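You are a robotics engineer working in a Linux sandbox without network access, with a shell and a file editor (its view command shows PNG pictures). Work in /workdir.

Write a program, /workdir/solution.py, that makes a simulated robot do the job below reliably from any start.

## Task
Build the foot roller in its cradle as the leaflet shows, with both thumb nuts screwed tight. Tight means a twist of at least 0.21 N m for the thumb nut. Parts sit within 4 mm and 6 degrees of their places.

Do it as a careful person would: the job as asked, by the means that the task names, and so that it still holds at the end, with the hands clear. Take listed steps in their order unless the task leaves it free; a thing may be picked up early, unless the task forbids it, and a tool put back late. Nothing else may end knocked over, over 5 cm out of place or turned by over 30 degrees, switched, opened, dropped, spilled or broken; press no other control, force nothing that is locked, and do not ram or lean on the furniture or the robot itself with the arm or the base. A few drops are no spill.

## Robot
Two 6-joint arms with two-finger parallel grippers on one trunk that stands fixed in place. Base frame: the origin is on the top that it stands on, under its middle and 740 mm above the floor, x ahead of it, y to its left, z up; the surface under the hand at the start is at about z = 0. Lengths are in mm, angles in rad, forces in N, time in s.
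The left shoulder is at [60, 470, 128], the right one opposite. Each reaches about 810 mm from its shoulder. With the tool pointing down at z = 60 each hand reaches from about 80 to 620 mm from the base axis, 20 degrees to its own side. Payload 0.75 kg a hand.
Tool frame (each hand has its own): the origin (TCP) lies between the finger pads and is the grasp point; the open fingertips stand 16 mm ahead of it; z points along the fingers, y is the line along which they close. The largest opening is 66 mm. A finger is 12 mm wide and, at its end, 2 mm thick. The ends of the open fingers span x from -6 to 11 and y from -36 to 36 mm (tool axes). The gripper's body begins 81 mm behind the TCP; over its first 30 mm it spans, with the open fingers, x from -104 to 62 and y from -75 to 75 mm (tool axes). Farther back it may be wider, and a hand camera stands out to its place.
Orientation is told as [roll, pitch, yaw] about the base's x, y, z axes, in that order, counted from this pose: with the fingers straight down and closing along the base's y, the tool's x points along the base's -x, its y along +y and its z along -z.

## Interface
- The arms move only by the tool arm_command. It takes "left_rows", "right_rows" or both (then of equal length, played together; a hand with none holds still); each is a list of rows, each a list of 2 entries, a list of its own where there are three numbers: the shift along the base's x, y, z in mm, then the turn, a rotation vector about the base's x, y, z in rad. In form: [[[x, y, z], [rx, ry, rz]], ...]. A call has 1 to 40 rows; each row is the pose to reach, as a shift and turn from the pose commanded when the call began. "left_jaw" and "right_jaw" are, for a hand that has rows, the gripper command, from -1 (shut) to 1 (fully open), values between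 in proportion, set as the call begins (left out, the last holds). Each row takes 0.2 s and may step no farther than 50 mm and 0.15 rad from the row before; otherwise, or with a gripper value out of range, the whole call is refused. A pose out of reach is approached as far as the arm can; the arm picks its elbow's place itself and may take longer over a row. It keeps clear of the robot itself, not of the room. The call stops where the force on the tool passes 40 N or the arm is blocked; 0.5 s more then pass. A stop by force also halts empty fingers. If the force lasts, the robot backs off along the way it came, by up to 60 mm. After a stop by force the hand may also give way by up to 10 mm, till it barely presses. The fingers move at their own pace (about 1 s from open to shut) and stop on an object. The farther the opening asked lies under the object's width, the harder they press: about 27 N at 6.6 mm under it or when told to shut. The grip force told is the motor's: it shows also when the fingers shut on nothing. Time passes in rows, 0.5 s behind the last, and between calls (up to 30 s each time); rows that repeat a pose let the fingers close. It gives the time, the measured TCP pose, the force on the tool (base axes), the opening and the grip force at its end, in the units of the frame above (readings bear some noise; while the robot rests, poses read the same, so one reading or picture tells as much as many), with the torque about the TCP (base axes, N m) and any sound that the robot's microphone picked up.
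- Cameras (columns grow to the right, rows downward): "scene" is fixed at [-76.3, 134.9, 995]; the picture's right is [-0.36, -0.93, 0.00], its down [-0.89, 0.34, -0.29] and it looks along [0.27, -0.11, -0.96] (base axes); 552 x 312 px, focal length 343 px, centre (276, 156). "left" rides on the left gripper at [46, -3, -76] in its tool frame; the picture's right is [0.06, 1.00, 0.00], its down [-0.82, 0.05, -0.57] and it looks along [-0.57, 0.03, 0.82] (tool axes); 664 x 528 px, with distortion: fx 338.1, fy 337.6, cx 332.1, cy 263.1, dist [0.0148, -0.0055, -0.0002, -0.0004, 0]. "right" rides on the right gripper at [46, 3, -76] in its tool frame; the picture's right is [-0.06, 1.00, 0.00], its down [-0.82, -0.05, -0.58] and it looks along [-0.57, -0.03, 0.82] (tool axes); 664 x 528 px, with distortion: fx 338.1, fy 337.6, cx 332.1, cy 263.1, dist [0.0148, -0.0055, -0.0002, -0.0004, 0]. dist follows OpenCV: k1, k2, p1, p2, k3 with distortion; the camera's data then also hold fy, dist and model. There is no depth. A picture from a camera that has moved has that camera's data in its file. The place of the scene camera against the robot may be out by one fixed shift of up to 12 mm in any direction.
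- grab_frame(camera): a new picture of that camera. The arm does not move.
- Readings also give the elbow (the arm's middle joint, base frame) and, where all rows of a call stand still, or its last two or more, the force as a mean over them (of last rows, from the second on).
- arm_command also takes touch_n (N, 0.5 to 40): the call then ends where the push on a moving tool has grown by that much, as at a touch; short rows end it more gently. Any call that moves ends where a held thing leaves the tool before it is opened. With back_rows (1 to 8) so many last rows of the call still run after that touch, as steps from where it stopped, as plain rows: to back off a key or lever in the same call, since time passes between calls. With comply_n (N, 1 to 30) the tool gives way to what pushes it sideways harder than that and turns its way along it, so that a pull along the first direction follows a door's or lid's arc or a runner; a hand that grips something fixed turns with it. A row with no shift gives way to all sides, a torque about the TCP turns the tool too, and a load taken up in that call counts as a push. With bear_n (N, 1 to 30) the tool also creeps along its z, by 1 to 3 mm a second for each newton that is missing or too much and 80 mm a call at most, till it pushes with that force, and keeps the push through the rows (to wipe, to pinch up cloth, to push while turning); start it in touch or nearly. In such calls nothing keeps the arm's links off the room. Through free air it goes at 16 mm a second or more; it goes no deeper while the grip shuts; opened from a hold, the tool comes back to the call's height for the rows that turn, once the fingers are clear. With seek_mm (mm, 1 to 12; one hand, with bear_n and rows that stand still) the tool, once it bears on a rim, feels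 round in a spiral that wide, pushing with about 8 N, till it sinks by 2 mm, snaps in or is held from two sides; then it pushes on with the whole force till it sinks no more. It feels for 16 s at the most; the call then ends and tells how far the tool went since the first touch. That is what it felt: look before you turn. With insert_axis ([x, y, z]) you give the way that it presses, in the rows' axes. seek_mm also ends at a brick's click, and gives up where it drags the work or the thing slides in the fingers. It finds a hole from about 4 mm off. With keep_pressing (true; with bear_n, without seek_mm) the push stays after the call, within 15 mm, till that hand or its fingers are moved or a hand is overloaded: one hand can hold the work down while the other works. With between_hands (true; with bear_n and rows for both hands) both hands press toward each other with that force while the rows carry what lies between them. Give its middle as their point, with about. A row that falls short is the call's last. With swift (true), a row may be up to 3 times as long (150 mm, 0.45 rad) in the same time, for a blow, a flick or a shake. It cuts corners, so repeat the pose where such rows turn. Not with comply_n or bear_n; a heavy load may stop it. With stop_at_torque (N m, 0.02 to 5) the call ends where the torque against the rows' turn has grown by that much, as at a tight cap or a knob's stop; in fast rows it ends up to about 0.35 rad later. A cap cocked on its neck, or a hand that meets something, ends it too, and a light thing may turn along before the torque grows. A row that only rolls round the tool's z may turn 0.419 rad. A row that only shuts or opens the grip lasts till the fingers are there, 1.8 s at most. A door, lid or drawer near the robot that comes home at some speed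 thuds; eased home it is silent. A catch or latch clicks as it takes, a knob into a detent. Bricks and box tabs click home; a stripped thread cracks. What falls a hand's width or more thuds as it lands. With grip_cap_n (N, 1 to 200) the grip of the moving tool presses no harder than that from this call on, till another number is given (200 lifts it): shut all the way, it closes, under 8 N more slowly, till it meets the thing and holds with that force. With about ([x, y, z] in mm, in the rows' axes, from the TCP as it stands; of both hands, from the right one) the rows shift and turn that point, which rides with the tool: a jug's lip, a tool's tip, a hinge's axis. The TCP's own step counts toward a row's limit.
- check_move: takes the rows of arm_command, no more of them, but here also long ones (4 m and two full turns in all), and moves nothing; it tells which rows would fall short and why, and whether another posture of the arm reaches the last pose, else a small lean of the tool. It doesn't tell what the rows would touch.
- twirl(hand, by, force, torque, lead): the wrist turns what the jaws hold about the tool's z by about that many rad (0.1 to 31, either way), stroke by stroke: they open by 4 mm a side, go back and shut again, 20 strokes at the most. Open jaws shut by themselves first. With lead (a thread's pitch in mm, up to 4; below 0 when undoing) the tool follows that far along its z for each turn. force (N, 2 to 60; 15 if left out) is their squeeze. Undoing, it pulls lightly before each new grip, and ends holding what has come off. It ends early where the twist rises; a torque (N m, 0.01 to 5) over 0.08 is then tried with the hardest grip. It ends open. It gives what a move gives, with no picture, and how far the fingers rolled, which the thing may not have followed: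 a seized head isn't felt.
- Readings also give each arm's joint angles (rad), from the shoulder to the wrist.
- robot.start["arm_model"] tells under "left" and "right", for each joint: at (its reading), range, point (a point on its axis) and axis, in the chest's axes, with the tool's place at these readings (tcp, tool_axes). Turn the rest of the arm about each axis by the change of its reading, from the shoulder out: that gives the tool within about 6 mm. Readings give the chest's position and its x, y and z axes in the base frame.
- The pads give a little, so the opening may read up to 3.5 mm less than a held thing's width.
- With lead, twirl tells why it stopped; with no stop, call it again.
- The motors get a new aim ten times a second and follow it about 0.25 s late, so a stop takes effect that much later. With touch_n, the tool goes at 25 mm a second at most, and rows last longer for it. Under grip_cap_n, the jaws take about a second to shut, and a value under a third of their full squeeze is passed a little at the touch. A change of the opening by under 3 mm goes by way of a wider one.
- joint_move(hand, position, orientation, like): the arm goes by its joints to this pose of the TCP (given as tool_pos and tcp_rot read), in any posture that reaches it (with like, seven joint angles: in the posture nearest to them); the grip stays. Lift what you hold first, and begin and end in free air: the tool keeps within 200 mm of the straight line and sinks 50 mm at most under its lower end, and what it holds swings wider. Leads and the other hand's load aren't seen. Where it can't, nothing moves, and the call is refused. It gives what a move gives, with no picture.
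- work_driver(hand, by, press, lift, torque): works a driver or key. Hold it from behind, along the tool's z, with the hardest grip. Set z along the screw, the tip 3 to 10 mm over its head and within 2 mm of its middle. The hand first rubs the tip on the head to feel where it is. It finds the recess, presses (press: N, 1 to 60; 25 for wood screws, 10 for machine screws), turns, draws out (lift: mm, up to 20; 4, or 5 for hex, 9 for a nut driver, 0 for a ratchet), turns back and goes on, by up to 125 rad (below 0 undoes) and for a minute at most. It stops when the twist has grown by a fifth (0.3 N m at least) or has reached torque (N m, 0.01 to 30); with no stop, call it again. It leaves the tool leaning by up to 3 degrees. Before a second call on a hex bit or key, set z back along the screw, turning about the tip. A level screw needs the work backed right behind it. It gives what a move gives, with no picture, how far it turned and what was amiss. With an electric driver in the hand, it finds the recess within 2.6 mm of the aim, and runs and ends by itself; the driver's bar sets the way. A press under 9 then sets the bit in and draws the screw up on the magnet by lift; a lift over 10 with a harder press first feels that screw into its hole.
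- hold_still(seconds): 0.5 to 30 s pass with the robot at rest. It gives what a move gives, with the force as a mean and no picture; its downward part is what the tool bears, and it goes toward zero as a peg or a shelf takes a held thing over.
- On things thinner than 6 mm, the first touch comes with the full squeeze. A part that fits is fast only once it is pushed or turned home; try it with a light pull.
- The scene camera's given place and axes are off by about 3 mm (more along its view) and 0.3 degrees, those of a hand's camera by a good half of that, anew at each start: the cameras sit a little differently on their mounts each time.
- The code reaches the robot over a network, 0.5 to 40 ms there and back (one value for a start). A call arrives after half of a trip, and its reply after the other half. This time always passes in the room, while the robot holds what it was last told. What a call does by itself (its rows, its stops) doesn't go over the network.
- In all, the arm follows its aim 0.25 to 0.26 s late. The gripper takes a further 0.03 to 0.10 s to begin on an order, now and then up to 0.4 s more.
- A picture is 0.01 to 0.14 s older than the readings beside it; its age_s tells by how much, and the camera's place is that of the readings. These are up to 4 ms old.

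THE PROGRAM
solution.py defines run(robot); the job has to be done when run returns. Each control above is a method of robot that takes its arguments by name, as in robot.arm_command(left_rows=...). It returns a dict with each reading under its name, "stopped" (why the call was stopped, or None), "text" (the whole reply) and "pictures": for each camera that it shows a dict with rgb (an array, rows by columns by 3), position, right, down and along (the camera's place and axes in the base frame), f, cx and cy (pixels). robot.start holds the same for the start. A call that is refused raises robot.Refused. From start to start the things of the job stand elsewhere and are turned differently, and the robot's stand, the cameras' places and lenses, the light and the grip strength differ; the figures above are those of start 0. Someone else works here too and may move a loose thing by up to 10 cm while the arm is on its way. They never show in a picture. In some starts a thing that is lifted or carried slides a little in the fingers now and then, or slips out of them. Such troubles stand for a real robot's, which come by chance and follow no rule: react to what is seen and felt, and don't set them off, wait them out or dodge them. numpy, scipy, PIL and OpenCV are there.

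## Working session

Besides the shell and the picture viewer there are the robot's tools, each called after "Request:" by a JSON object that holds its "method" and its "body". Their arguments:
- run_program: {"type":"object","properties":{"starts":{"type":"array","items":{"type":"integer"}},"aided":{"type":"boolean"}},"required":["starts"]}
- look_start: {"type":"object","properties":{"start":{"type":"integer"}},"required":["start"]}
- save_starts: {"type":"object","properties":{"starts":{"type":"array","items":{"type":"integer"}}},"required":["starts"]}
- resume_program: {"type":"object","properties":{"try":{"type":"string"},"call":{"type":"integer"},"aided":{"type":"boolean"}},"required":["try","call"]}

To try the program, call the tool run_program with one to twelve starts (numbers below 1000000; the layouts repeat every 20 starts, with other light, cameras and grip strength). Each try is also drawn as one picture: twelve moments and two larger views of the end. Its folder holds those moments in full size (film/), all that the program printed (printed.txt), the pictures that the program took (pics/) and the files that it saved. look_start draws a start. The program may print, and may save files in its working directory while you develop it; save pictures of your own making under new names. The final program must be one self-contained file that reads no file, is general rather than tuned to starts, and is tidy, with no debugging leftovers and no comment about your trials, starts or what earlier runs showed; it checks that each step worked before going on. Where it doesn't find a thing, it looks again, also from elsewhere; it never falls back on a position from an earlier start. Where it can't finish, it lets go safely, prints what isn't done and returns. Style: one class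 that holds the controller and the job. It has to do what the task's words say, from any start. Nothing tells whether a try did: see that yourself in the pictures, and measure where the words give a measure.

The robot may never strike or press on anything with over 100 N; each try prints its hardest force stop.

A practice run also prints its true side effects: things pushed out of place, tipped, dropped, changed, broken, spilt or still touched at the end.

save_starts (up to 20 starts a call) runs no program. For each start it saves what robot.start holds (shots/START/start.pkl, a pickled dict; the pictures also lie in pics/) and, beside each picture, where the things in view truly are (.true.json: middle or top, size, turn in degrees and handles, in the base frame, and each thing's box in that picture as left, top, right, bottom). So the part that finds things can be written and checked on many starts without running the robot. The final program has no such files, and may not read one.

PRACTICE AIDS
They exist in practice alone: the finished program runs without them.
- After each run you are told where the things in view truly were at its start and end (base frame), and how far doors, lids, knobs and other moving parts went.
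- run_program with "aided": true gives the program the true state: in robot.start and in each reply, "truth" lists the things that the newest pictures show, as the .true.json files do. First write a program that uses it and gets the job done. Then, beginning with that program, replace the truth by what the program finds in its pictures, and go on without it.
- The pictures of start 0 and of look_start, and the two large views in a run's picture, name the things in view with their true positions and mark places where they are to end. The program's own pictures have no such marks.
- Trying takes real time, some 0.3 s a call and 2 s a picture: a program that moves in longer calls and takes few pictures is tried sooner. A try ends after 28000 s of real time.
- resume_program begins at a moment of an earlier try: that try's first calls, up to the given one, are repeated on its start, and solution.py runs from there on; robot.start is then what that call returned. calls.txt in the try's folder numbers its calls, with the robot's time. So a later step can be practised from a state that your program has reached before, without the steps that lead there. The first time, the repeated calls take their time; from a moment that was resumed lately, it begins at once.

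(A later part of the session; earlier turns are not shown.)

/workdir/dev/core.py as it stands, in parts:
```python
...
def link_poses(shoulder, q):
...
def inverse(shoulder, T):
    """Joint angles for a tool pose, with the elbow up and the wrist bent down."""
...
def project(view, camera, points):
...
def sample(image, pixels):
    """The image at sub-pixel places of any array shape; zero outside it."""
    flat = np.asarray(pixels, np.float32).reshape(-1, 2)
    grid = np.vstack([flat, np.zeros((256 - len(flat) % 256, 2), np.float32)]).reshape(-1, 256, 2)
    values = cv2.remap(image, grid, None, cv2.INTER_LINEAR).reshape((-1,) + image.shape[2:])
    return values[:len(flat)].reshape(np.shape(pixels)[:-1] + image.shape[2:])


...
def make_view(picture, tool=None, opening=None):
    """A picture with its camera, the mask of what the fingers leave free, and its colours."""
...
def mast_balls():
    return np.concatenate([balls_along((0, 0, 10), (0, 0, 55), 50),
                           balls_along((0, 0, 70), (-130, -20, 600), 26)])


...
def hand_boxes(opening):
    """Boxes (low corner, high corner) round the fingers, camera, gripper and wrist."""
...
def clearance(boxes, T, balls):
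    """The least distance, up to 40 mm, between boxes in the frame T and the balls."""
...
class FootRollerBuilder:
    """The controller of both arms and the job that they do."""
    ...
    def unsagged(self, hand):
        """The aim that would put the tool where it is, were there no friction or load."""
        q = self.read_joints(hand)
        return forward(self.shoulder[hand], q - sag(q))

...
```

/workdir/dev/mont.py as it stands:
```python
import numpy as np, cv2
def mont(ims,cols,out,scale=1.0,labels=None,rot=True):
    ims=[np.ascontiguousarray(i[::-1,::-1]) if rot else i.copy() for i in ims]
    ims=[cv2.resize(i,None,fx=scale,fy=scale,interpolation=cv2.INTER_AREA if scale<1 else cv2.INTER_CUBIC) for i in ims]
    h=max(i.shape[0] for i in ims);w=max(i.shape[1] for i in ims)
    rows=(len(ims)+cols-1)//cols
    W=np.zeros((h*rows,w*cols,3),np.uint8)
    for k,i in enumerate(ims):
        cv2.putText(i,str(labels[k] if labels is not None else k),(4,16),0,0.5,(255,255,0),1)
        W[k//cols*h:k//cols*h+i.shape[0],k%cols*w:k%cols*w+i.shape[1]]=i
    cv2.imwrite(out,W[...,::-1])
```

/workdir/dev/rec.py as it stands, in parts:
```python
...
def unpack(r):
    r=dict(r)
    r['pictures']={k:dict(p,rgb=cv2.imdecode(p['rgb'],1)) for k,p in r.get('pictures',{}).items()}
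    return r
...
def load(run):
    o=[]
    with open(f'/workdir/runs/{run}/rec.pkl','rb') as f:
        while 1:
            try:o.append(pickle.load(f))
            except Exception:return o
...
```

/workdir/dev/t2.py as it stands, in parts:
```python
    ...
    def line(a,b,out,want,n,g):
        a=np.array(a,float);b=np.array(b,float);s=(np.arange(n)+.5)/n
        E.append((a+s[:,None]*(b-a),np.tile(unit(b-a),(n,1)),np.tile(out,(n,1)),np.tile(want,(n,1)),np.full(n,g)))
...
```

```bash
cd /workdir && for s in 4 5 6 ; do echo == $s; grep -E "DROPPED|SETBACK|FAILED|PLAN|STOPPED|stray |BOXED|NOTE" runs/016_start$s/log.txt | grep -v "left the tool" | cut -c1-170 | head -42; done; ls -la --time-style=full-iso runs/016_start*/log.txt | awk '{print $7,$9}'
```

```text
== 4
[46 80] PLAN axle left tilt 0.00 lean 0.00 0.00 False [379.96 377.45] False
[66 120] PLAN axle left tilt 0.01 lean 0.01 -0.00 False [358.29 339.22] False
[92 153] PLAN axle left tilt 0.01 lean 0.01 0.00 False [333.39 301.92] False
[104 164] DROPPED axle [336.1, 270.8, 265.7]
[117 192] stray axle 261 0.87 tilt 90 [225.26 341.26   6.41] ([230.0, 341.0, 6.0], 49.0, 90, [-1.0, 14.0])
[117 192] PLAN axle left tilt 1.57 lean 0.00 -1.00 False [177.96 382.1 ] (array([380. ,  57.5]), 1.57)
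[137 219] PLAN axle left tilt 1.57 lean 0.69 0.77 False [380.   57.5] False
[160 253] PLAN roller left tilt 0.00 lean 0.16 -0.16 False [187.13 184.96] False
[203 299] PLAN roller left tilt 0.00 lean 0.00 0.00 False [508.15 398.6 ] False
[215 311] DROPPED roller [314.4, 61.5, 204.6]
[228 342] stray roller 203 0.87 tilt 90 [389.72 141.26  18.74] ([393.0, 139.0, 19.0], -95.0, 90, [-5.0, 42.0])
[228 342] PLAN roller left tilt 1.57 lean 0.10 1.00 False [414.27 139.65] (array([380. ,  35.4]), 1.57)
[247 369] PLAN roller left tilt 1.57 lean 0.79 0.71 False [380.   35.4] (array([380.,  60.]), 0.0)
[267 395] PLAN roller left tilt 0.00 lean 0.00 0.00 False [380.  60.] False
[294 430] PLAN bead left tilt 0.00 lean 0.00 -0.00 False [199.28   6.49] False
[327 474] PLAN bead right tilt 0.00 lean 0.16 -0.16 False [ 289.1 -210. ] False
[340 488] DROPPED bead [290.9, -193.8, 205.9]
[353 516] stray bead 175 0.73 tilt 90 [ 304.91 -150.04   18.49] ([306.0, -151.0, 19.0], 162.0, 90, [-1.0, 39.0])
[353 516] PLAN bead right tilt 1.57 lean 0.00 -0.00 True [ 299.81 -165.63] (array([140. , -76.4]), 1.57)
[371 546] PLAN bead right tilt 1.57 lean 0.59 -0.83 False [140.  -76.4] (array([140., -60.]), 0.0)
[373 550] SETBACK RuntimeError('the bead is not where it was')
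[387 578] stray bead 151 0.63 tilt 90 [190.04 -58.21  18.64] ([191.0, -58.0, 19.0], 0.0, 90, [-8.0, 45.0])
[387 578] PLAN bead right tilt 1.57 lean 0.00 0.00 True [189.39 -74.59] (array([151.6, -71.6]), 1.57)
[390 586] STOPPED stopped in row 4 (right hand): the force on the tool passed its limit at 58 N (the readings are from after the stop); the commanded pose is now the meas
[390 586] SETBACK RuntimeError('stopped in row 4 (right hand): the force on the tool passed its limit at 58 N (the readings are from after the stop); the commanded pose i
[393 591] PLAN bead right tilt 1.57 lean 0.59 -0.83 False [191.   -74.45] (array([140., -60.]), 0.0)
[412 616] PLAN bead left tilt 0.00 lean 0.00 0.00 False [140. -60.] False
[436 651] PLAN nut right tilt 0.00 lean 0.00 -0.00 False [ 286.44 -358.69] False
[449 664] DROPPED nut [293.8, -59.2, 201.5]
[462 694] stray nut 249 0.81 tilt 180 [ 341.78 -143.66   10.81] ([343.0, -145.0, 11.0], -35.0, 180, [0.0, 21.0])
[462 694] PLAN nut right tilt 3.14 lean 0.69 -0.63 False [ 341.78 -143.66] (array([ 129.5, -150. ]), 1.57)
[479 747] PLAN nut right tilt 1.57 lean 0.69 -0.77 False [ 129.5 -150. ] (array([140., -60.]), 0.0)
[496 771] PLAN nut right tilt 0.00 lean 0.00 0.00 False [140. -60.] False
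[521 796] PLAN nut left tilt 0.00 lean 0.00 0.00 False [117.16 127.91] False
== 5
[46 79] PLAN axle left tilt 0.00 lean 0.00 -0.00 False [399.86 220.89] False
[77 125] PLAN axle left tilt 0.00 lean 0.00 0.00 False [404.   264.59] False
[89 136] DROPPED axle [362.0, 133.5, 164.0]
[104 169] stray axle 249 0.86 tilt 91 [386.33 121.56   8.04] ([389.0, 123.0, 6.0], 45.0, 90, [-2.0, 14.0])
[104 169] PLAN axle left tilt 0.00 lean 0.00 -0.00 False [404.79 313.96] False
[127 200] SETBACK LookupError('no axle is found within reach')
[139 232] stray axle 239 0.84 tilt 91 [386.58 121.89   8.36] ([389.0, 123.0, 6.0], 45.0, 90, [-2.0, 14.0])
[139 232] SETBACK LookupError('no axle is found within reach')
[153 268] stray axle 243 0.85 tilt 91 [386.26 121.72   8.3 ] ([389.0, 123.0, 6.0], 45.0, 90, [-2.0, 14.0])
[153 268] SETBACK LookupError('no axle is found within reach')
[153 268] FAILED axle no axle is found within reach
[155 278] PLAN roller left tilt 0.00 lean 0.16 -0.16 False [155.23 220.13] False
[192 319] PLAN bead left tilt 0.00 lean 0.00 0.00 False [403.72  20.2 ] False
[219 353] PLAN bead right tilt 0.00 lean 0.16 -0.16 False [  16.47 -177.46] False
[231 368] DROPPED bead [63.8, -105.5, 183.4]
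[245 402] stray bead 70 0.38 tilt 90 [-186.19  313.     18.51] ([12.0, -164.0, 16.0], -34.0, 0, [0.0, 33.0])
[260 439] stray bead 223 0.74 tilt 0 [  11.48 -166.69   16.24] ([12.0, -164.0, 16.0], -34.0, 0, [0.0, 33.0])
[260 439] PLAN bead right tilt 0.00 lean 0.16 -0.16 False [  11.48 -166.69] False
[280 474] stray bead 52 0.85 tilt 79 [-115.29 -106.16   82.43] ([12.0, -167.0, 16.0], -44.0, 0, [0.0, 33.0])
[280 474] PLAN bead right tilt 1.37 lean 0.69 -0.63 False [ -99.22 -105.76] (array([140.,   0.]), 0.0)
[282 476] SETBACK RuntimeError('the bead is not where it was')
[329 514] STOPPED stopped in row 4 (right hand): the force on the tool passed its limit at 59 N (the readings are from after the stop); the commanded pose is now the meas
[329 514] SETBACK RuntimeError('stopped in row 4 (right hand): the force on the tool passed its limit at 59 N (the readings are from after the stop); the commanded pose i
[332 517] PLAN bead right tilt 0.00 lean 0.16 -0.16 False [ 354.98 -137.87] False
[357 549] PLAN nut right tilt 0.00 lean 0.00 -0.00 False [ 219.15 -215.95] False
[368 559] DROPPED nut [265.1, -95.6, 200.8]
[382 591] stray nut 50 0.23 tilt 78 [407.36 102.61  29.61] ([59.0, -117.0, 11.0], 10.0, 0, [0.0, 21.0])
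[382 591] stray nut 43 0.29 tilt 98 [364.77 140.51   8.04] ([59.0, -117.0, 11.0], 10.0, 0, [0.0, 21.0])
[388 605] stray nut 43 0.30 tilt 107 [398.11 103.34   9.26] ([59.0, -117.0, 11.0], 10.0, 0, [0.0, 21.0])
[388 605] stray nut 64 0.25 tilt 99 [360.08 145.93   9.53] ([59.0, -117.0, 11.0], 10.0, 0, [0.0, 21.0])
[403 638] stray nut 60 0.26 tilt 95 [360.31 141.26  19.62] ([59.0, -117.0, 11.0], 10.0, 0, [0.0, 21.0])
[431 691] stray nut 83 0.80 tilt 0 [  57.81 -118.99   10.4 ] ([59.0, -117.0, 11.0], 10.0, 0, [0.0, 21.0])
[431 691] PLAN nut right tilt 0.00 lean 0.00 -0.00 False [  57.81 -118.99] False
[450 714] PLAN nut right tilt 0.00 lean 0.10 0.10 False [ 169.33 -280.04] (array([140.,   0.]), 0.0)
[465 732] PLAN nut left tilt 0.00 lean 0.00 0.00 False [140.   0.] False
== 6
[46 78] PLAN axle left tilt 0.00 lean 0.32 -0.31 False [406.51 299.55] False
[75 124] PLAN axle left tilt 0.01 lean 0.16 -0.16 False [413.26 261.48] False
[100 154] PLAN axle left tilt 0.00 lean 0.00 -0.00 False [421.35 212.  ] False
[110 164] DROPPED axle [389.7, 131.0, 266.9]
[123 193] stray axle 263 0.92 tilt 90 [452.76  64.36   5.78] ([450.0, 62.0, 6.0], 157.0, 90, [-2.0, 14.0])
[123 193] PLAN axle left tilt 1.57 lean 0.69 0.77 False [427.89   7.03] False
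[149 226] PLAN roller right tilt 0.00 lean 0.16 -0.16 False [176.28 102.01] False
[177 266] PLAN roller left tilt 0.00 lean 0.08 -0.08 False [251.43 281.85] False
[190 279] DROPPED roller [319.4, 69.1, 222.8]
[204 312] stray roller 239 0.91 tilt 90 [ 217.74 -198.69   18.24] ([214.0, -200.0, 19.0], -58.0, 90, [-6.0, 43.0])
[204 312] PLAN roller right tilt 1.57 lean 0.10 -1.00 False [ 196.83 -211.65] (array([200. , -24.6]), 1.57)
[221 336] PLAN roller right tilt 1.57 lean 0.69 0.77 False [200.   24.6] (array([200.,   0.]), 0.0)
[236 356] PLAN roller left tilt 0.00 lean 0.08 -0.08 False [411.82 129.84] False
[263 393] PLAN bead right tilt 0.00 lean 0.08 -0.08 False [ 436.32 -222.24] False
[290 430] PLAN bead right tilt 0.00 lean 0.08 -0.08 False [ 212.24 -395.92] False
[302 441] DROPPED bead [335.4, -64.9, 205.4]
[372 531] stray bead 197 0.65 tilt 0 [ 342.2  -209.12   16.03] ([339.0, -210.0, 16.0], -178.0, 180, [0.0, 33.0])
[372 531] PLAN bead right tilt 0.00 lean 0.08 -0.08 False [ 342.2  -209.11] False
[399 565] PLAN nut right tilt 0.00 lean 0.00 0.00 False [ 317.13 -281.59] False
[412 577] DROPPED nut [335.1, -218.4, 201.9]
[429 608] stray nut 135 0.87 tilt 0 [ 325.08 -266.04   10.17] ([322.0, -267.0, 11.0], -5.0, 0, [0.0, 21.0])
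[429 608] PLAN nut right tilt 0.00 lean 0.00 -0.00 False [ 325.08 -266.04] False
[450 632] PLAN nut right tilt 0.00 lean 0.00 -0.00 False [  64.53 -105.5 ] (array([110., -90.]), 0.0)
[470 654] PLAN nut left tilt 0.00 lean 0.00 0.00 False [110. -90.] False
[474 661] SETBACK RuntimeError('the nut is not where it was')
[492 693] stray nut 150 0.96 tilt 0 [111.39 -91.42  10.07] ([108.0, -92.0, 11.0], -147.0, 0, [0.0, 21.0])
[492 693] PLAN nut left tilt 0.00 lean 0.00 0.00 False [111.39 -91.42] False
[496 703] SETBACK RuntimeError('the nut is not where it was')
[515 737] stray nut 140 0.90 tilt 0 [111.52 -91.51  10.07] ([108.0, -92.0, 11.0], -147.0, 0, [0.0, 21.0])
[515 737] PLAN nut left tilt 0.00 lean 0.00 -0.00 False [111.52 -91.51] False
[519 746] SETBACK RuntimeError('the nut is not where it was')
[535 782] stray nut 150 0.96 tilt 0 [111.33 -91.5   10.17] ([108.0, -92.0, 11.0], -147.0, 0, [0.0, 21.0])
[535 782] PLAN nut left tilt 0.00 lean 0.00 -0.00 False [111.33 -91.5 ] False
[538 789] SETBACK RuntimeError('the nut is not where it was')
[554 822] stray nut 145 0.93 tilt 0 [111.34 -91.51  10.03] ([108.0, -92.0, 11.0], -147.0, 0, [0.0, 21.0])
[554 822] PLAN nut left tilt 0.00 lean 0.00 -0.00 False [111.34 -91.51] False
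[558 833] SETBACK RuntimeError('the nut is not where it was')
[576 866] stray nut 149 0.96 tilt 0 [111.37 -91.56  10.1 ] ([108.0, -92.0, 11.0], -147.0, 0, [0.0, 21.0])
[576 866] PLAN nut left tilt 0.00 lean 0.00 0.00 False [111.37 -91.56] False
[580 878] SETBACK RuntimeError('the nut is not where it was')
[599 914] stray nut 142 0.91 tilt 0 [111.27 -91.7   10.1 ] ([108.0, -92.0, 11.0], -147.0, 0, [0.0, 21.0])
[599 914] PLAN nut left tilt 0.00 lean 0.00 -0.00 False [111.27 -91.7 ] False
21:41:28.275140220 runs/016_start2/log.txt
21:05:10.350589838 runs/016_start21/log.txt
21:03:21.865008123 runs/016_start3/log.txt
21:15:37.461508692 runs/016_start4/log.txt
21:10:52.819514370 runs/016_start5/log.txt
21:20:12.081785656 runs/016_start6/log.txt
```

```bash
cd /workdir && grep -E "^\[(47[0-4]|49[3-6]|53[6-8]) " runs/016_start6/log.txt | cut -c1-200; grep -E "^\[(43[4-6]) " runs/016_start2/log.txt | cut -c1-200; cat dev/m.py; ls runs/016_start6/v047* runs/016_start2/v043*; python dev/m.py 0.4 3 runs/016_start6/v047*close.jpg runs/016_start2/v043*close.jpg; grep -h "close " runs/016_start*/log.txt | awk '{print $4, $5, $6}' | sort -k1,1 -k3,3n | awk '{a[$1]=a[$1]" "$2"/"$3} END{for(k in a)print k,a[k]}'
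```

```text
[470 654] PLAN nut left tilt 0.00 lean 0.00 0.00 False [110. -90.] False
[474 661] close nut 0 0.00 [0. 0. 0.] [110. -90.   0.] ([108.0, -92.0, 11.0], -147.0, 0, [0.0, 21.0])
[474 661] SETBACK RuntimeError('the nut is not where it was')
[496 703] close nut 0 0.00 [0. 0. 0.] [111.39 -91.42  -0.43] ([108.0, -92.0, 11.0], -147.0, 0, [0.0, 21.0])
[496 703] SETBACK RuntimeError('the nut is not where it was')
[538 789] close nut 0 0.00 [0. 0. 0.] [111.33 -91.5   -0.33] ([108.0, -92.0, 11.0], -147.0, 0, [0.0, 21.0])
[538 789] SETBACK RuntimeError('the nut is not where it was')
[434 684] stock [('r', 181, 207, 1.3, 0), ('r', 455, 375, 0.4, 0), ('b', 201, -38, 0.3, 0), ('r', 318, 221, 0.8, 0), ('n', 432, -2, 0.2, 0), ('c', 440, -354, 0.3, 0)]
[434 684] strays nut [(0.28, array([448., 130.])), (0.25, array([478., 142.])), (0.18, array([505., 157.]))]
[434 684] PLAN nut right tilt 0.00 lean 0.16 -0.16 False [431.92  -2.1 ] (array([200.,  60.]), 0.0)
[436 685] close nut 0 0.00 [ 0.  0. -0.] [431.92  -2.1   -0.22] ([436.0, -8.0, 11.0], 126.0, 0, [0.0, 21.0])
[436 685] SETBACK RuntimeError('the nut is not where it was')
import sys,cv2,glob,numpy as np
from mont import mont
# usage: m.py scale cols [crop x0,y0,x1,y1] files...
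sc=float(sys.argv[1]);cols=int(sys.argv[2]);fs=sys.argv[3:];crop=None
if ',' in fs[0] and '/' not in fs[0]:crop=list(map(int,fs.pop(0).split(',')))
ims=[cv2.imread(f)[...,::-1] for f in fs]
if crop:ims=[i[crop[1]:crop[3],crop[0]:crop[2]] for i in ims]
mont(ims,cols,'/workdir/pics/h.png',sc,[f.split('start')[-1][:-4] for f in fs],rot=False)
runs/016_start2/v0436_close.jpg
runs/016_start6/v0474_close.jpg
nut  0/0.00 0/0.00 0/0.00 0/0.00 0/0.00 0/0.00 0/0.00 0/0.00 0/0.00 69/0.71 80/0.77 55/0.79 59/0.82 50/0.96 51/0.98 51/0.98 52/1.00 52/1.00 52/1.00 52/1.00 52/1.00 52/1.00 52/1.00 52/1.00 52/1.00 52/1.00 52/1.00 52/1.00 52/1.00 52/1.00 52/1.00 52/1.00 52/1.00 52/1.00 52/1.00 52/1.00 52/1.00 52/1.00 52/1.00 52/1.00 52/1.00 52/1.00 52/1.00
axle  11/0.15 24/0.33 32/0.44 34/0.47 37/0.51 37/0.51 41/0.56 41/0.57 41/0.57 43/0.60 43/0.60 43/0.60 45/0.62 46/0.64 48/0.67 48/0.67 49/0.68 49/0.68 49/0.68 51/0.71 72/0.71 52/0.72 54/0.75 54/0.75 55/0.75 55/0.76 55/0.76 56/0.78 56/0.78 80/0.80 58/0.81 59/0.82 59/0.82 61/0.85 62/0.86 86/0.86 63/0.88 83/0.88 89/0.89 90/0.90 54/0.93 57/0.95 91/0.96 91/0.97
roller  83/0.75 61/0.78 87/0.79 94/0.85 70/0.88 97/0.88 70/0.90 102/0.93 104/0.95 104/0.95 105/0.95 107/0.97 107/0.97 107/0.97 107/0.97 108/0.98 108/0.98 108/0.98 108/0.98 109/0.99 110/1.00 110/1.00 110/1.00 110/1.00 110/1.00 110/1.00 110/1.00 110/1.00 110/1.00 110/1.00 110/1.00 110/1.00
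bead  0/0.00 7/0.10 51/0.50 55/0.54 56/0.55 58/0.57 59/0.58 61/0.60 61/0.60 62/0.61 62/0.61 62/0.61 62/0.61 62/0.61 62/0.61 62/0.61 34/0.62 63/0.62 64/0.63 65/0.64 45/0.65 67/0.66 67/0.66 67/0.66 67/0.66 67/0.66 68/0.67 68/0.67 69/0.68 70/0.69 71/0.70 71/0.70 71/0.70 71/0.70 71/0.70 47/0.71 73/0.72 73/0.72 78/0.77 54/0.84 56/0.88
```

View /workdir/pics/h.png

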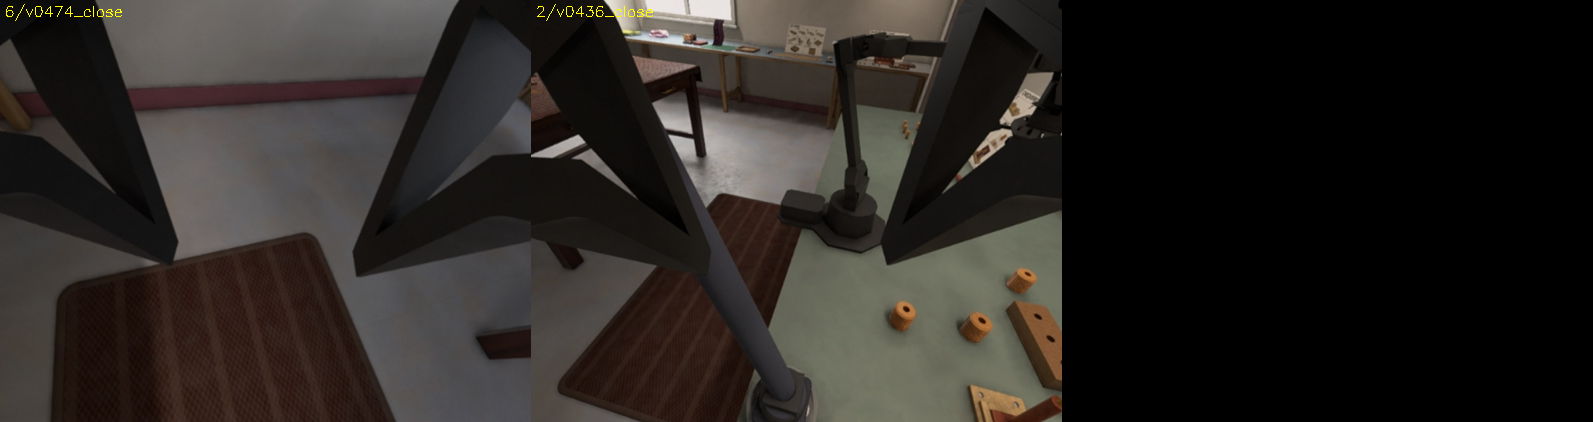

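```bash
cd /workdir/dev && cat > tc.py <<'EOF'
import sys,numpy as np
from rec import load
np.set_printoptions(suppress=True,precision=2,linewidth=220,legacy='1.25')
run=sys.argv[1];log=load(run)
for rng in sys.argv[2:]:
  a,b=map(int,rng.split('-'))
  for i in range(a,b+1):
    n,k,r=log[i]
    h=k.get('hand') or ('left' if 'left_rows' in k else 'right' if 'right_rows' in k else None)
    if h is None:print(i,n,k);continue
    extra=[l[:230] for l in r['text'].split('\n') if l.split(':')[0] not in r and l.strip() and 'truth' not in l[:10]]
    print(i,n[:5],h,len(k.get(h+'_rows',[])),np.ravel(k[h+'_rows'][-1]) if h+'_rows' in k else '',r[h+'_tool_pos'],np.array(r[h+'_joint angles'])[[0,1,3,4,5,6]],(r['stopped'] or '')[:100],extra[:2])
EOF
python tc.py 016_start6 468-477 | cut -c1-520; python tc.py 016_start2 425-437 | cut -c1-520
```

```text
468 arm_c right 1 [-0.19 -1.43 -5.52 -0.01  0.    0.  ] [110.7, -93.9, 21.6] [ 1.44  0.29  1.91 -0.01  0.98  0.04]  []
469 arm_c right 3 [0.   0.   0.81 0.   0.   0.  ] [111.5, -95.1, 21.2] [ 1.44  0.29  1.91 -0.02  0.98  0.04]  []
470 arm_c right 5 [ 0.03  1.36 64.13  0.02 -0.01  0.  ] [111.6, -96.8, 76.0] [ 1.44  0.2   1.84 -0.02  1.14  0.04]  []
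471 arm_c right 16 [ 195.59 -323.01  164.54   -0.01    0.01   -0.88] [309.1, -409.4, 249.6] [ 0.25 -0.32  1.83 -0.02  1.65 -0.28]  []
472 arm_c left 40 [-199.68 -462.2    65.15   -0.33   -0.24   -1.06] [-467.1, 378.6, 259.0] [ 3.06  0.75  0.31 -0.26  1.96  1.  ]  []
473 arm_c left 7 [   1.78  -36.29 -240.06    0.4     0.04    0.  ] [-463.1, 344.9, 30.1] [2.84 0.68 1.23 0.2  1.15 0.85]  []
474 grab_frame {'camera': 'left'}
475 arm_c left 3 [0. 0. 0. 0. 0. 0.] [-463.2, 345.1, 29.8] [2.84 0.68 1.23 0.2  1.15 0.85]  []
476 arm_c left 40 [-572.05  435.66   76.36    0.1     0.18   -0.37] [-563.9, 421.9, 25.5] [3.   1.19 0.27 0.2  1.55 1.03]  []
477 arm_c left 3 [ 1.54  0.41 43.71  0.   -0.02 -0.  ] [-561.5, 421.6, 25.1] [3.   1.19 0.27 0.19 1.57 1.03]  []
425 arm_c right 35 [158.48 -46.45  -0.39  -0.2    0.     2.78] [25.5, -76.0, 432.7] [ 1.71  0.33  0.36 -0.12  2.19 -0.14]  []
426 grab_frame {'camera': 'right'}
427 arm_c right 40 [  27.98 -122.42    6.29   -0.16   -0.03    2.69] [23.4, -75.7, 434.3] [ 1.71  0.33  0.35 -0.12  2.19 -0.15]  []
428 arm_c right 1 [  0.31  -0.16 -15.85  -0.    -0.     0.  ] [22.7, -73.2, 414.9] [ 1.71  0.21  0.63 -0.11  2.03 -0.14]  []
429 grab_frame {'camera': 'right'}
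430 arm_c right 31 [-90.48 297.13  -7.18   0.07   0.03  -1.39] [7.8, -57.4, 424.3] [ 1.75  0.42  0.24 -0.13  2.2  -0.16]  []
431 grab_frame {'camera': 'right'}
432 arm_c right 28 [ 90.9  -41.5    1.67  -0.07  -0.05   2.59] [6.7, -54.4, 423.4] [ 1.75  0.43  0.23 -0.13  2.19 -0.17]  []
433 grab_frame {'camera': 'right'}
434 arm_c right 28 [  10.   -245.3   -24.18    0.11   -0.04   -2.09] [-1.3, -53.5, 423.3] [ 1.77  0.43  0.24 -0.14  2.18 -0.15]  []
435 arm_c right 35 [ 115.28  411.13 -176.95    0.12   -0.13    0.3 ] [-1.6, -54.3, 424.6] [ 1.77  0.42  0.24 -0.14  2.18 -0.15]  []
436 grab_frame {'camera': 'right'}
437 arm_c right 31 [-18.54 -28.89 166.76   0.11  -0.1    0.1 ] [-4.0, -54.2, 424.7] [ 1.78  0.43  0.23 -0.14  2.18 -0.15]  []
```

```bash
cd /workdir/dev && python - <<'EOF'
import numpy as np
from rec import load
np.set_printoptions(suppress=True,precision=2,linewidth=220,legacy='1.25')
log=load('016_start6')
print(log[471][2]['left_tool_pos'],log[471][2]['left_joint angles'])
print(np.array(log[472][1]['left_rows']).reshape(-1,6)[::3])
print(log[472][2]['text'][:1500])
for i,(n,k,r) in enumerate(log[:472]):
    if 'left_rows' in k and i>300:print(i,len(k['left_rows']),np.ravel(k['left_rows'][-1]),r['left_tool_pos'],np.array(r['left_joint angles'])[[0,1,3,4,5,6]])
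EOF
```

```text
[-466.0, 378.5, 255.0] [3.06, 0.733, 0.0, 0.365, -0.26, 1.93, 1.007]
[[ -15.58   -0.5     1.51   -0.01    0.     -0.03]
 [-124.66   -4.02   12.1    -0.07    0.01   -0.23]
 [-241.53   -7.79   23.44   -0.14    0.01   -0.45]
 [-358.4   -11.56   34.78   -0.21    0.02   -0.67]
 [-475.27  -15.33   46.12   -0.28    0.03   -0.89]
 [-592.14  -19.1    57.47   -0.35    0.03   -1.11]
 [-709.02  -22.87   68.81   -0.42    0.04   -1.32]
 [-734.29  -96.93   65.73   -0.4    -0.02   -1.38]
 [-669.89 -188.98   69.04   -0.31   -0.08   -1.34]
 [-585.26 -265.97   67.96   -0.18   -0.12   -1.29]
 [-495.9  -336.41   68.95   -0.15   -0.11   -1.23]
 [-405.04 -404.65   68.03   -0.23   -0.13   -1.17]
 [-304.45 -453.25   67.28   -0.32   -0.19   -1.11]
 [-199.68 -462.2    65.15   -0.33   -0.24   -1.06]]
time: 658.9
left_tool_pos: [-467.1, 378.6, 259.0]
left_tcp_rot: [0.009, -0.267, -1.949]
left_ft_force: [3.4, 0.7, -3.0]
left_ft_torque: [-0.01, 0.07, 0.05]
left_opening: 65.8
left_finger_force: 0.0
left_joint angles: [3.06, 0.754, 0.0, 0.309, -0.262, 1.955, 0.998]
left_elbow: [-187.1, 450.4, 304.6]
left hand out of reach, approached as far as the arm can: row 1 (row 1: joint 1 at its end (1 is at the shoulder); short by 13.0 mm and 0.017 rad)
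right_tool_pos: [309.0, -409.9, 249.6]
right_tcp_rot: [-0.011, 0.026, 0.532]
right_ft_force: [3.6, 1.7, 2.0]
right_ft_torque: [0.01, -0.07, -0.06]
right_opening: 42.3
right_finger_force: 0.0
right_joint angles: [0.251, -0.323, 0.0, 1.834, -0.017, 1.655, -0.284]
right_elbow: [20.5, -480.0, 430.1]
left joints allow a turn about the tool's z of: [4.014, -2.094]
chest position: [-0.1, -0.1, 127.9]
chest axes: [[1.0, 0.0, 0.0], [0.0, 1.0, 0.0], [0.0, 0.0, 1.0]]
311 22 [-465.91 -280.03 -123.01   -0.2    -0.05   -1.62] [-159.3, 129.0, 132.5] [2.13 0.08 1.81 0.02 1.06 0.01]
313 14 [-29.38  -1.9    6.51   0.02  -0.     1.5 ] [-183.3, 127.7, 131.1] [ 2.27  0.26  1.57 -0.18  1.34  1.7 ]
315 23 [ 34.29 -24.71   2.22  -0.07  -0.01  -2.81] [-154.3, 101.6, 131.8] [ 2.    0.25  1.59  0.22  1.3  -1.47]
317 30 [458.9  307.13 115.28   0.3   -0.07   2.92] [-128.8, 98.4, 312.4] [ 1.94  0.25  0.97  0.22  1.91 -1.32]
319 40 [105.53  -7.58  63.56  -0.1   -0.13  -0.46] [-128.8, 98.4, 312.5] [ 1.94  0.25  0.97  0.22  1.91 -1.32]
320 31 [-576.23  247.76 -189.8     0.      0.03   -2.84] [-252.8, 408.4, 312.9] [ 3.06 -0.16  1.48 -0.18  1.74  0.99]
322 40 [ 527.72 -122.2   187.27   -0.02    0.01   -1.  ] [-289.0, 318.9, 384.1] [ 2.85  0.27  0.67 -0.26  2.19  1.32]
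323 24 [-526.03  150.52 -186.84   -0.01    0.01    2.51] [-292.4, 326.5, 384.2] [ 2.87  0.27  0.66 -0.27  2.2   1.39]
325 40 [525.75 -79.72 261.48   0.12   0.11   2.44] [-292.2, 325.9, 384.0] [ 2.87  0.27  0.66 -0.27  2.2   1.39]
326 24 [-553.69   48.52 -253.44    0.14   -0.1     1.02] [-296.1, 333.8, 383.5] [ 2.89  0.27  0.66 -0.28  2.19  1.43]
328 40 [ 534.27 -285.38  251.07   -0.06    0.02   -0.69] [-298.8, 329.8, 384.5] [ 2.88  0.29  0.64 -0.28  2.2   1.38]
329 30 [-503.3   120.98 -255.19    0.06   -0.      2.61] [-290.6, 384.9, 379.8] [ 3.03  0.2   0.79 -0.28  2.19  1.66]
331 40 [483.63  34.03 250.89  -0.01  -0.    -1.3 ] [-290.3, 384.9, 380.2] [ 3.03  0.2   0.79 -0.28  2.19  1.67]
332 28 [-498.53   -9.87 -250.5    -0.     -0.03    2.81] [-291.0, 392.7, 379.3] [ 3.05  0.2   0.79 -0.28  2.2   1.74]
334 40 [ -4.67 -41.9   17.1   -0.04   0.06  -2.81] [-290.7, 392.8, 379.3] [ 3.05  0.2   0.79 -0.28  2.2   1.74]
335 1 [ -0.49  -0.03 -15.61   0.     0.     0.  ] [-291.4, 392.1, 364.7] [ 3.05  0.16  0.9  -0.27  2.13  1.76]
337 40 [ 434.87 -242.45  234.92   -0.07    0.03   -1.6 ] [-304.6, 383.6, 404.3] [ 3.03  0.25  0.61 -0.27  2.2   1.21]
338 32 [-418.04  390.41 -235.58    0.07   -0.04    2.39] [-293.0, 394.6, 401.3] [ 3.06  0.18  0.74 -0.28  2.17  1.29]
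340 40 [ 528.05 -170.94  271.88   -0.01   -0.01   -1.23] [-290.2, 394.8, 407.0] [ 3.06  0.19  0.69 -0.28  2.2   1.3 ]
341 28 [-529.12  199.44 -271.29   -0.03   -0.02    2.74] [-291.3, 394.4, 407.2] [ 3.06  0.19  0.69 -0.28  2.2   1.32]
343 40 [461.71  17.19 277.74   0.09   0.08   2.44] [-290.5, 394.3, 407.2] [ 3.06  0.19  0.69 -0.28  2.2   1.32]
344 22 [-486.63  -51.29 -276.27    0.13   -0.07    1.03] [-292.0, 394.1, 406.4] [ 3.06  0.2   0.69 -0.28  2.2   1.33]
346 40 [ 433.18 -340.77  236.76   -0.2     0.37   -1.77] [-294.2, 392.5, 409.3] [ 3.05  0.21  0.66 -0.28  2.2   1.28]
347 3 [  0.89  -2.74 -86.59  -0.01  -0.     0.  ] [-294.7, 388.5, 321.4] [ 3.04  0.01  1.26 -0.24  1.81  1.38]
349 36 [49.8  67.99 -0.93 -0.03 -0.14  0.61] [-308.7, 389.9, 323.0] [ 3.05  0.06  1.2  -0.25  1.81  1.36]
351 34 [-99.87 -27.64   8.25   0.14   0.14  -1.59] [-317.8, 390.2, 323.5] [ 3.06  0.09  1.15 -0.25  1.83  1.33]
353 31 [-29.67 -10.15   0.34  -0.02  -0.01   1.49] [-325.4, 389.9, 324.0] [ 3.06  0.12  1.11 -0.25  1.84  1.33]
355 38 [140.86 115.81 -39.23  -0.04  -0.17  -0.49] [-332.9, 388.3, 324.0] [ 3.06  0.15  1.07 -0.25  1.85  1.3 ]
365 40 [-1.57  0.97 47.48  0.    0.   -0.  ] [-368.9, 385.2, 327.4] [ 3.06  0.3   0.85 -0.26  1.9   1.21]
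366 2 [  1.57  -0.97 -47.48  -0.    -0.     0.  ] [-371.6, 384.8, 276.6] [ 3.06  0.25  1.1  -0.25  1.72  1.25]
373 40 [-0.56  0.6  15.28  0.    0.   -0.  ] [-404.8, 382.1, 281.8] [ 3.06  0.39  0.87 -0.25  1.79  1.17]
374 1 [  0.88  -0.67 -15.91   0.    -0.     0.  ] [-408.2, 381.7, 261.1] [ 3.06  0.38  0.95 -0.25  1.73  1.18]
400 40 [-13.3  -72.35  10.34   0.02  -0.01  -0.14] [-452.2, 378.3, 266.1] [ 3.06  0.63  0.51 -0.26  1.89  1.05]
401 3 [ 14.02  72.18 -11.8   -0.02   0.02   0.14] [-452.6, 378.3, 266.0] [ 3.06  0.64  0.51 -0.26  1.89  1.05]
414 40 [ -75.26 -165.88   16.63    0.03   -0.06   -0.36] [-461.9, 378.3, 265.2] [ 3.06  0.76  0.27 -0.27  1.99  1.01]
415 6 [ 75.07 165.93 -16.23  -0.03   0.06   0.36] [-464.2, 377.7, 256.1] [ 3.06  0.75  0.33 -0.27  1.96  1.  ]
422 40 [ -82.68 -173.94   46.82    0.03   -0.06   -0.39] [-462.6, 377.6, 265.3] [ 3.06  0.75  0.29 -0.27  1.98  1.  ]
423 7 [ 81.84 174.14 -45.12  -0.03   0.06   0.39] [-465.0, 377.3, 255.5] [ 3.06  0.74  0.36 -0.26  1.94  1.  ]
430 40 [ -82.18 -174.79   44.43    0.03   -0.06   -0.39] [-464.3, 378.5, 264.7] [ 3.06  0.77  0.26 -0.26  1.99  1.  ]
431 7 [ 82.18 174.79 -44.43  -0.03   0.06   0.39] [-466.2, 377.6, 254.5] [ 3.06  0.74  0.35 -0.26  1.94  1.  ]
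451 40 [ -82.49 -175.27   44.03    0.03   -0.06   -0.39] [-465.2, 378.8, 264.4] [ 3.06  0.78  0.24 -0.26  1.99  0.99]
452 7 [ 82.49 175.27 -44.03  -0.03   0.06   0.39] [-467.2, 378.0, 253.5] [ 3.06  0.75  0.34 -0.26  1.94  1.  ]
```

```bash
cd /workdir/dev && python - <<'EOF'
import numpy as np,glob,re
from rec import load
np.set_printoptions(suppress=True,precision=2,linewidth=220,legacy='1.25')
for run in sorted(glob.glob('/workdir/runs/016_*')):
    run=run.split('/')[-1];log=load(run);c=0
    for i,(n,k,r) in enumerate(log):
        if n in('grab_frame','start'):continue
        ls=[l for l in r['text'].split('\n') if not re.match(r'(time|left_|right_|chest|truth|(left|right) joints allow)',l) and l.strip()]
        if ls and 'left the tool' not in ls[0]:
            c+=1
            h='left' if 'left_rows' in k else 'right'
            if c<5:print(run,i,r[h+'_tool_pos'],np.array(r[h+'_joint angles'])[[0,1,3,4,5,6]],[l[:330] for l in ls],[k for k in r if 'reach' in k])
    print(run,c)
EOF
```

```text
016_start2 56 [384.5, 34.3, 273.3] [ 0.86  0.51  0.72  0.19  1.59 -0.28] ['heard: thud'] []
016_start2 219 [271.0, -46.1, 184.7] [ 1.13  0.33  1.27 -0.04  1.44 -0.32] ['heard: thud'] []
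016_start2 337 [338.6, -99.5, 196.1] [ 0.95  0.36  1.19 -0.07  1.58 -0.5 ] ['heard: thud'] []
016_start2 367 [-36.8, -96.6, 244.3] [ 1.86 -0.03  1.57 -0.06  1.43 -0.  ] ["right hand out of reach, approached as far as the arm can: row 15 (row 15: the arm would meet the robot's body; short by 36.0 mm and 0.07 rad)"] ['right hand out of reach, approached as far as the arm can']
016_start2 191
016_start21 104 [366.0, 219.9, 266.1] [ 0.7   0.13  1.28 -0.04  1.73 -0.21] ['heard: thud'] []
016_start21 180 [236.4, 181.4, 222.6] [ 1.05 -0.07  1.67 -0.04  1.54 -0.24] ['heard: thud'] []
016_start21 285 [320.9, -59.7, 187.8] [ 0.97  0.33  1.27  0.08  1.38 -0.49] ['heard: thud'] []
016_start21 347 [387.8, -141.6, 206.1] [ 0.78  0.38  1.12  0.01  1.65 -0.06] ['heard: thud'] []
016_start21 4
016_start3 59 [264.3, 167.4, 242.1] [ 0.92 -0.15  1.72  0.11  1.31 -0.42] ['heard: thud'] []
016_start3 82 [183.6, -98.3, 150.4] [ 1.67  0.89  0.8  -1.11  1.59 -1.36] ["left hand out of reach, approached as far as the arm can: row 20 (row 20: the arm would meet the robot's body; short by 23.0 mm and 0.087 rad)"] ['left hand out of reach, approached as far as the arm can']
016_start3 105 [181.5, -109.1, 143.3] [ 1.67  0.9   0.78 -1.1   1.55 -1.39] ["left hand out of reach, approached as far as the arm can: row 3 (row 3: the arm would meet the robot's body; short by 6.0 mm and 0.035 rad)"] ['left hand out of reach, approached as far as the arm can']
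016_start3 110 [181.6, -110.4, 142.0] [ 1.67  0.9   0.79 -1.1   1.54 -1.38] ["left hand out of reach, approached as far as the arm can: row 3 (row 3: the arm would meet the robot's body; short by 3.0 mm and 0.017 rad)"] ['left hand out of reach, approached as far as the arm can']
016_start3 4
016_start4 103 [336.2, 271.8, 265.9] [ 0.63 -0.08  1.54 -0.02  1.66 -0.04] ['heard: thud'] []
016_start4 214 [313.6, 62.6, 204.0] [ 1.02  0.41  1.08 -0.01  1.62 -0.44] ['heard: thud'] []
016_start4 339 [291.3, -194.6, 205.9] [ 0.87 -0.09  1.75 -0.    1.34  0.07] ['heard: thud'] []
016_start4 375 [141.8, -24.9, 120.0] [ 1.42  0.85  0.7  -0.09  2.19 -0.13] ['right hand out of reach, approached as far as the arm can: row 5 (row 5: joint 5 at its end (1 is at the shoulder); short by 10.0 mm and 0.0 rad)'] ['right hand out of reach, approached as far as the arm can']
016_start4 127
016_start5 230 [63.4, -108.2, 183.1] [ 1.57 -0.07  1.82 -0.01  1.25 -0.18] ['heard: thud'] []
016_start5 278 [-54.4, -129.0, 228.7] [ 1.97  0.01  1.57 -0.13  1.58  0.39] ["right hand out of reach, approached as far as the arm can: row 13 (row 13: the arm would meet the robot's body; short by 16.0 mm and 0.122 rad)"] ['right hand out of reach, approached as far as the arm can']
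016_start5 281 [504.4, -506.0, 323.6] [-0.01  0.52  0.47 -0.21  2.18 -2.13] ['right hand out of reach, approached as far as the arm can: row 5 (row 5: joint 5 at its end (1 is at the shoulder); short by 16.0 mm and 0.105 rad)'] ['right hand out of reach, approached as far as the arm can']
016_start5 283 [505.9, -506.0, 323.2] [-0.01  0.53  0.46 -0.21  2.18 -2.13] ['right hand out of reach, approached as far as the arm can: row 1 (row 1: joint 5 at its end (1 is at the shoulder); short by 15.0 mm and 0.017 rad)'] ['right hand out of reach, approached as far as the arm can']
016_start5 143
016_start6 109 [389.5, 131.4, 266.8] [ 0.79  0.5   0.72  0.02  1.94 -0.19] ['heard: thud'] []
016_start6 189 [319.3, 70.0, 222.9] [ 0.98  0.36  1.1   0.04  1.6  -0.39] ['heard: thud'] []
016_start6 301 [335.1, -65.6, 204.5] [ 0.97  0.41  1.08  0.01  1.58 -0.48] ['heard: thud'] []
016_start6 317 [-128.8, 98.4, 312.4] [ 1.94  0.25  0.97  0.22  1.91 -1.32] ["left hand out of reach, approached as far as the arm can: row 7 (row 7: the arm would meet the robot's body; short by 35.0 mm and 0.122 rad)"] ['left hand out of reach, approached as far as the arm can']
016_start6 82
```

```bash
cd /workdir/dev && grep -n "check_move" *.py | head -5; python - <<'EOF'
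import pickle,numpy as np,cv2
from core import *
from rec import *
ims=[]
for run,fx,fy in(('016_start6',330,-20),('016_start5',280,30),('016_start3',180,-70)):
    with open(f'/workdir/runs/{run}/rec.pkl','rb') as f:r=unpack(pickle.load(f)[2])
    v=make_view(r['pictures']['scene'])
    X,Y=np.meshgrid(np.arange(-600,500,2.5),np.arange(-800,800,2.5))
    im=sample(np.asarray(r['pictures']['scene']['rgb']),project(v,v.camera,np.dstack([X+fx,Y+fy,0*X])))
    im=np.ascontiguousarray(im[...,::-1])
    for x in range(-500,500,100):
        cv2.line(im,(int((x+600)/2.5),0),(int((x+600)/2.5),640),(0,255,255) if x else (0,0,255),1)
    ims.append(im)
cv2.imwrite('/workdir/pics/h.png',np.hstack(ims))
EOF
```

```text
(no output)
```

View /workdir/pics/h.png

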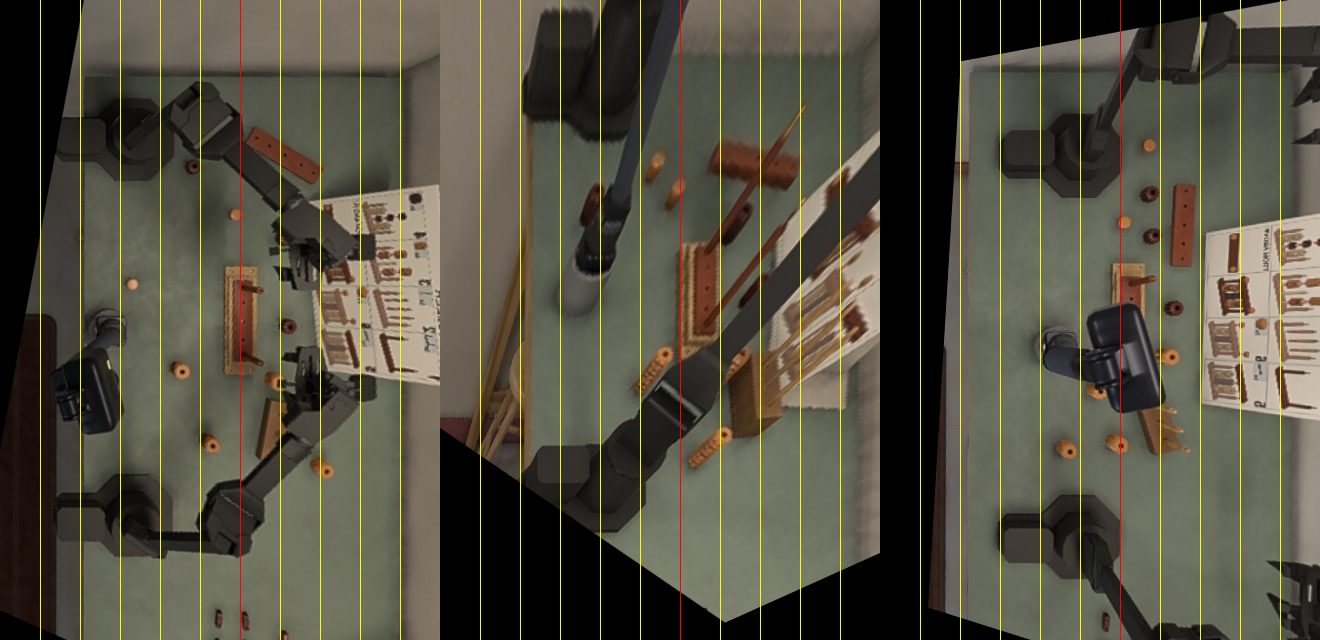

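```bash
cd /workdir/dev && cat > tr.py <<'EOF'
import numpy as np,glob,re,sys
from rec import load
for run in sorted(glob.glob(f'/workdir/runs/{sys.argv[1]}_*')):
    run=run.split('/')[-1];log=load(run);c=0
    for i,(n,k,r) in enumerate(log):
        if n in('grab_frame','start'):continue
        ls=[l for l in r['text'].split('\n') if not re.match(r'(time|left_|right_|chest|truth|(left|right) joints allow)',l) and l.strip() and 'torque' not in l and 'mean' not in l]
        if ls:
            c+=1
            if c<4:print(run,i,[l[:250] for l in ls])
    print(run,c)
EOF
python tr.py 013; python - <<'EOF'
from core import *
np.set_printoptions(suppress=True,precision=1)
from rec import load
mast=mast_balls()
for run,i,h in(('016_start3',82,'left'),('016_start3',105,'left'),('016_start3',110,'left'),('016_start2',367,'right'),('016_start5',278,'right'),('016_start6',317,'left')):
    log=load(run)
    class R:start=log[0][2]
    b=FootRollerBuilder(R);b.reading=log[i][2]
    T=b.unsagged(h);L=link_poses(b.shoulder[h],inverse(b.shoulder[h],T))
    fore=np.linspace(L[2][:3,3],L[3][:3,3],30)
    d=(norm(fore[:,None]-mast[:,:3],axis=2)-mast[:,3]).min()
    print(run,i,b.shoulder[h],'forearm',round(d),'hand',round(clearance(hand_boxes(66),T,mast)))
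EOF
```

```text
013_start21 0
013_start22 0
013_start24 0
013_start25 0
013_start26 0
013_start29 0
013_start33 461 ['stopped in row 5 (right hand): the held thing left the tool; the commanded pose is now the measured one']
013_start33 843 ['heard: thud']
013_start33 2
013_start34 0
013_start35 206 ['heard: thud', 'stopped in row 11 (left hand): the held thing left the tool; the commanded pose is now the measured one']
013_start35 1
013_start36 0
013_start37 0
013_start39 305 ['heard: thud', 'stopped in row 10 (right hand): the held thing left the tool; the commanded pose is now the measured one']
013_start39 475 ['heard: thud']
013_start39 527 ['heard: thud']
013_start39 12
016_start3 82 [ 60. 470. 128.] forearm 32 hand 26
016_start3 105 [ 60. 470. 128.] forearm 31 hand 26
016_start3 110 [ 60. 470. 128.] forearm 30 hand 25
016_start2 367 [  60. -470.  128.] forearm 109 hand -25
016_start5 278 [  60. -470.  128.] forearm 101 hand -18
016_start6 317 [ 60. 470. 128.] forearm 85 hand 2
```

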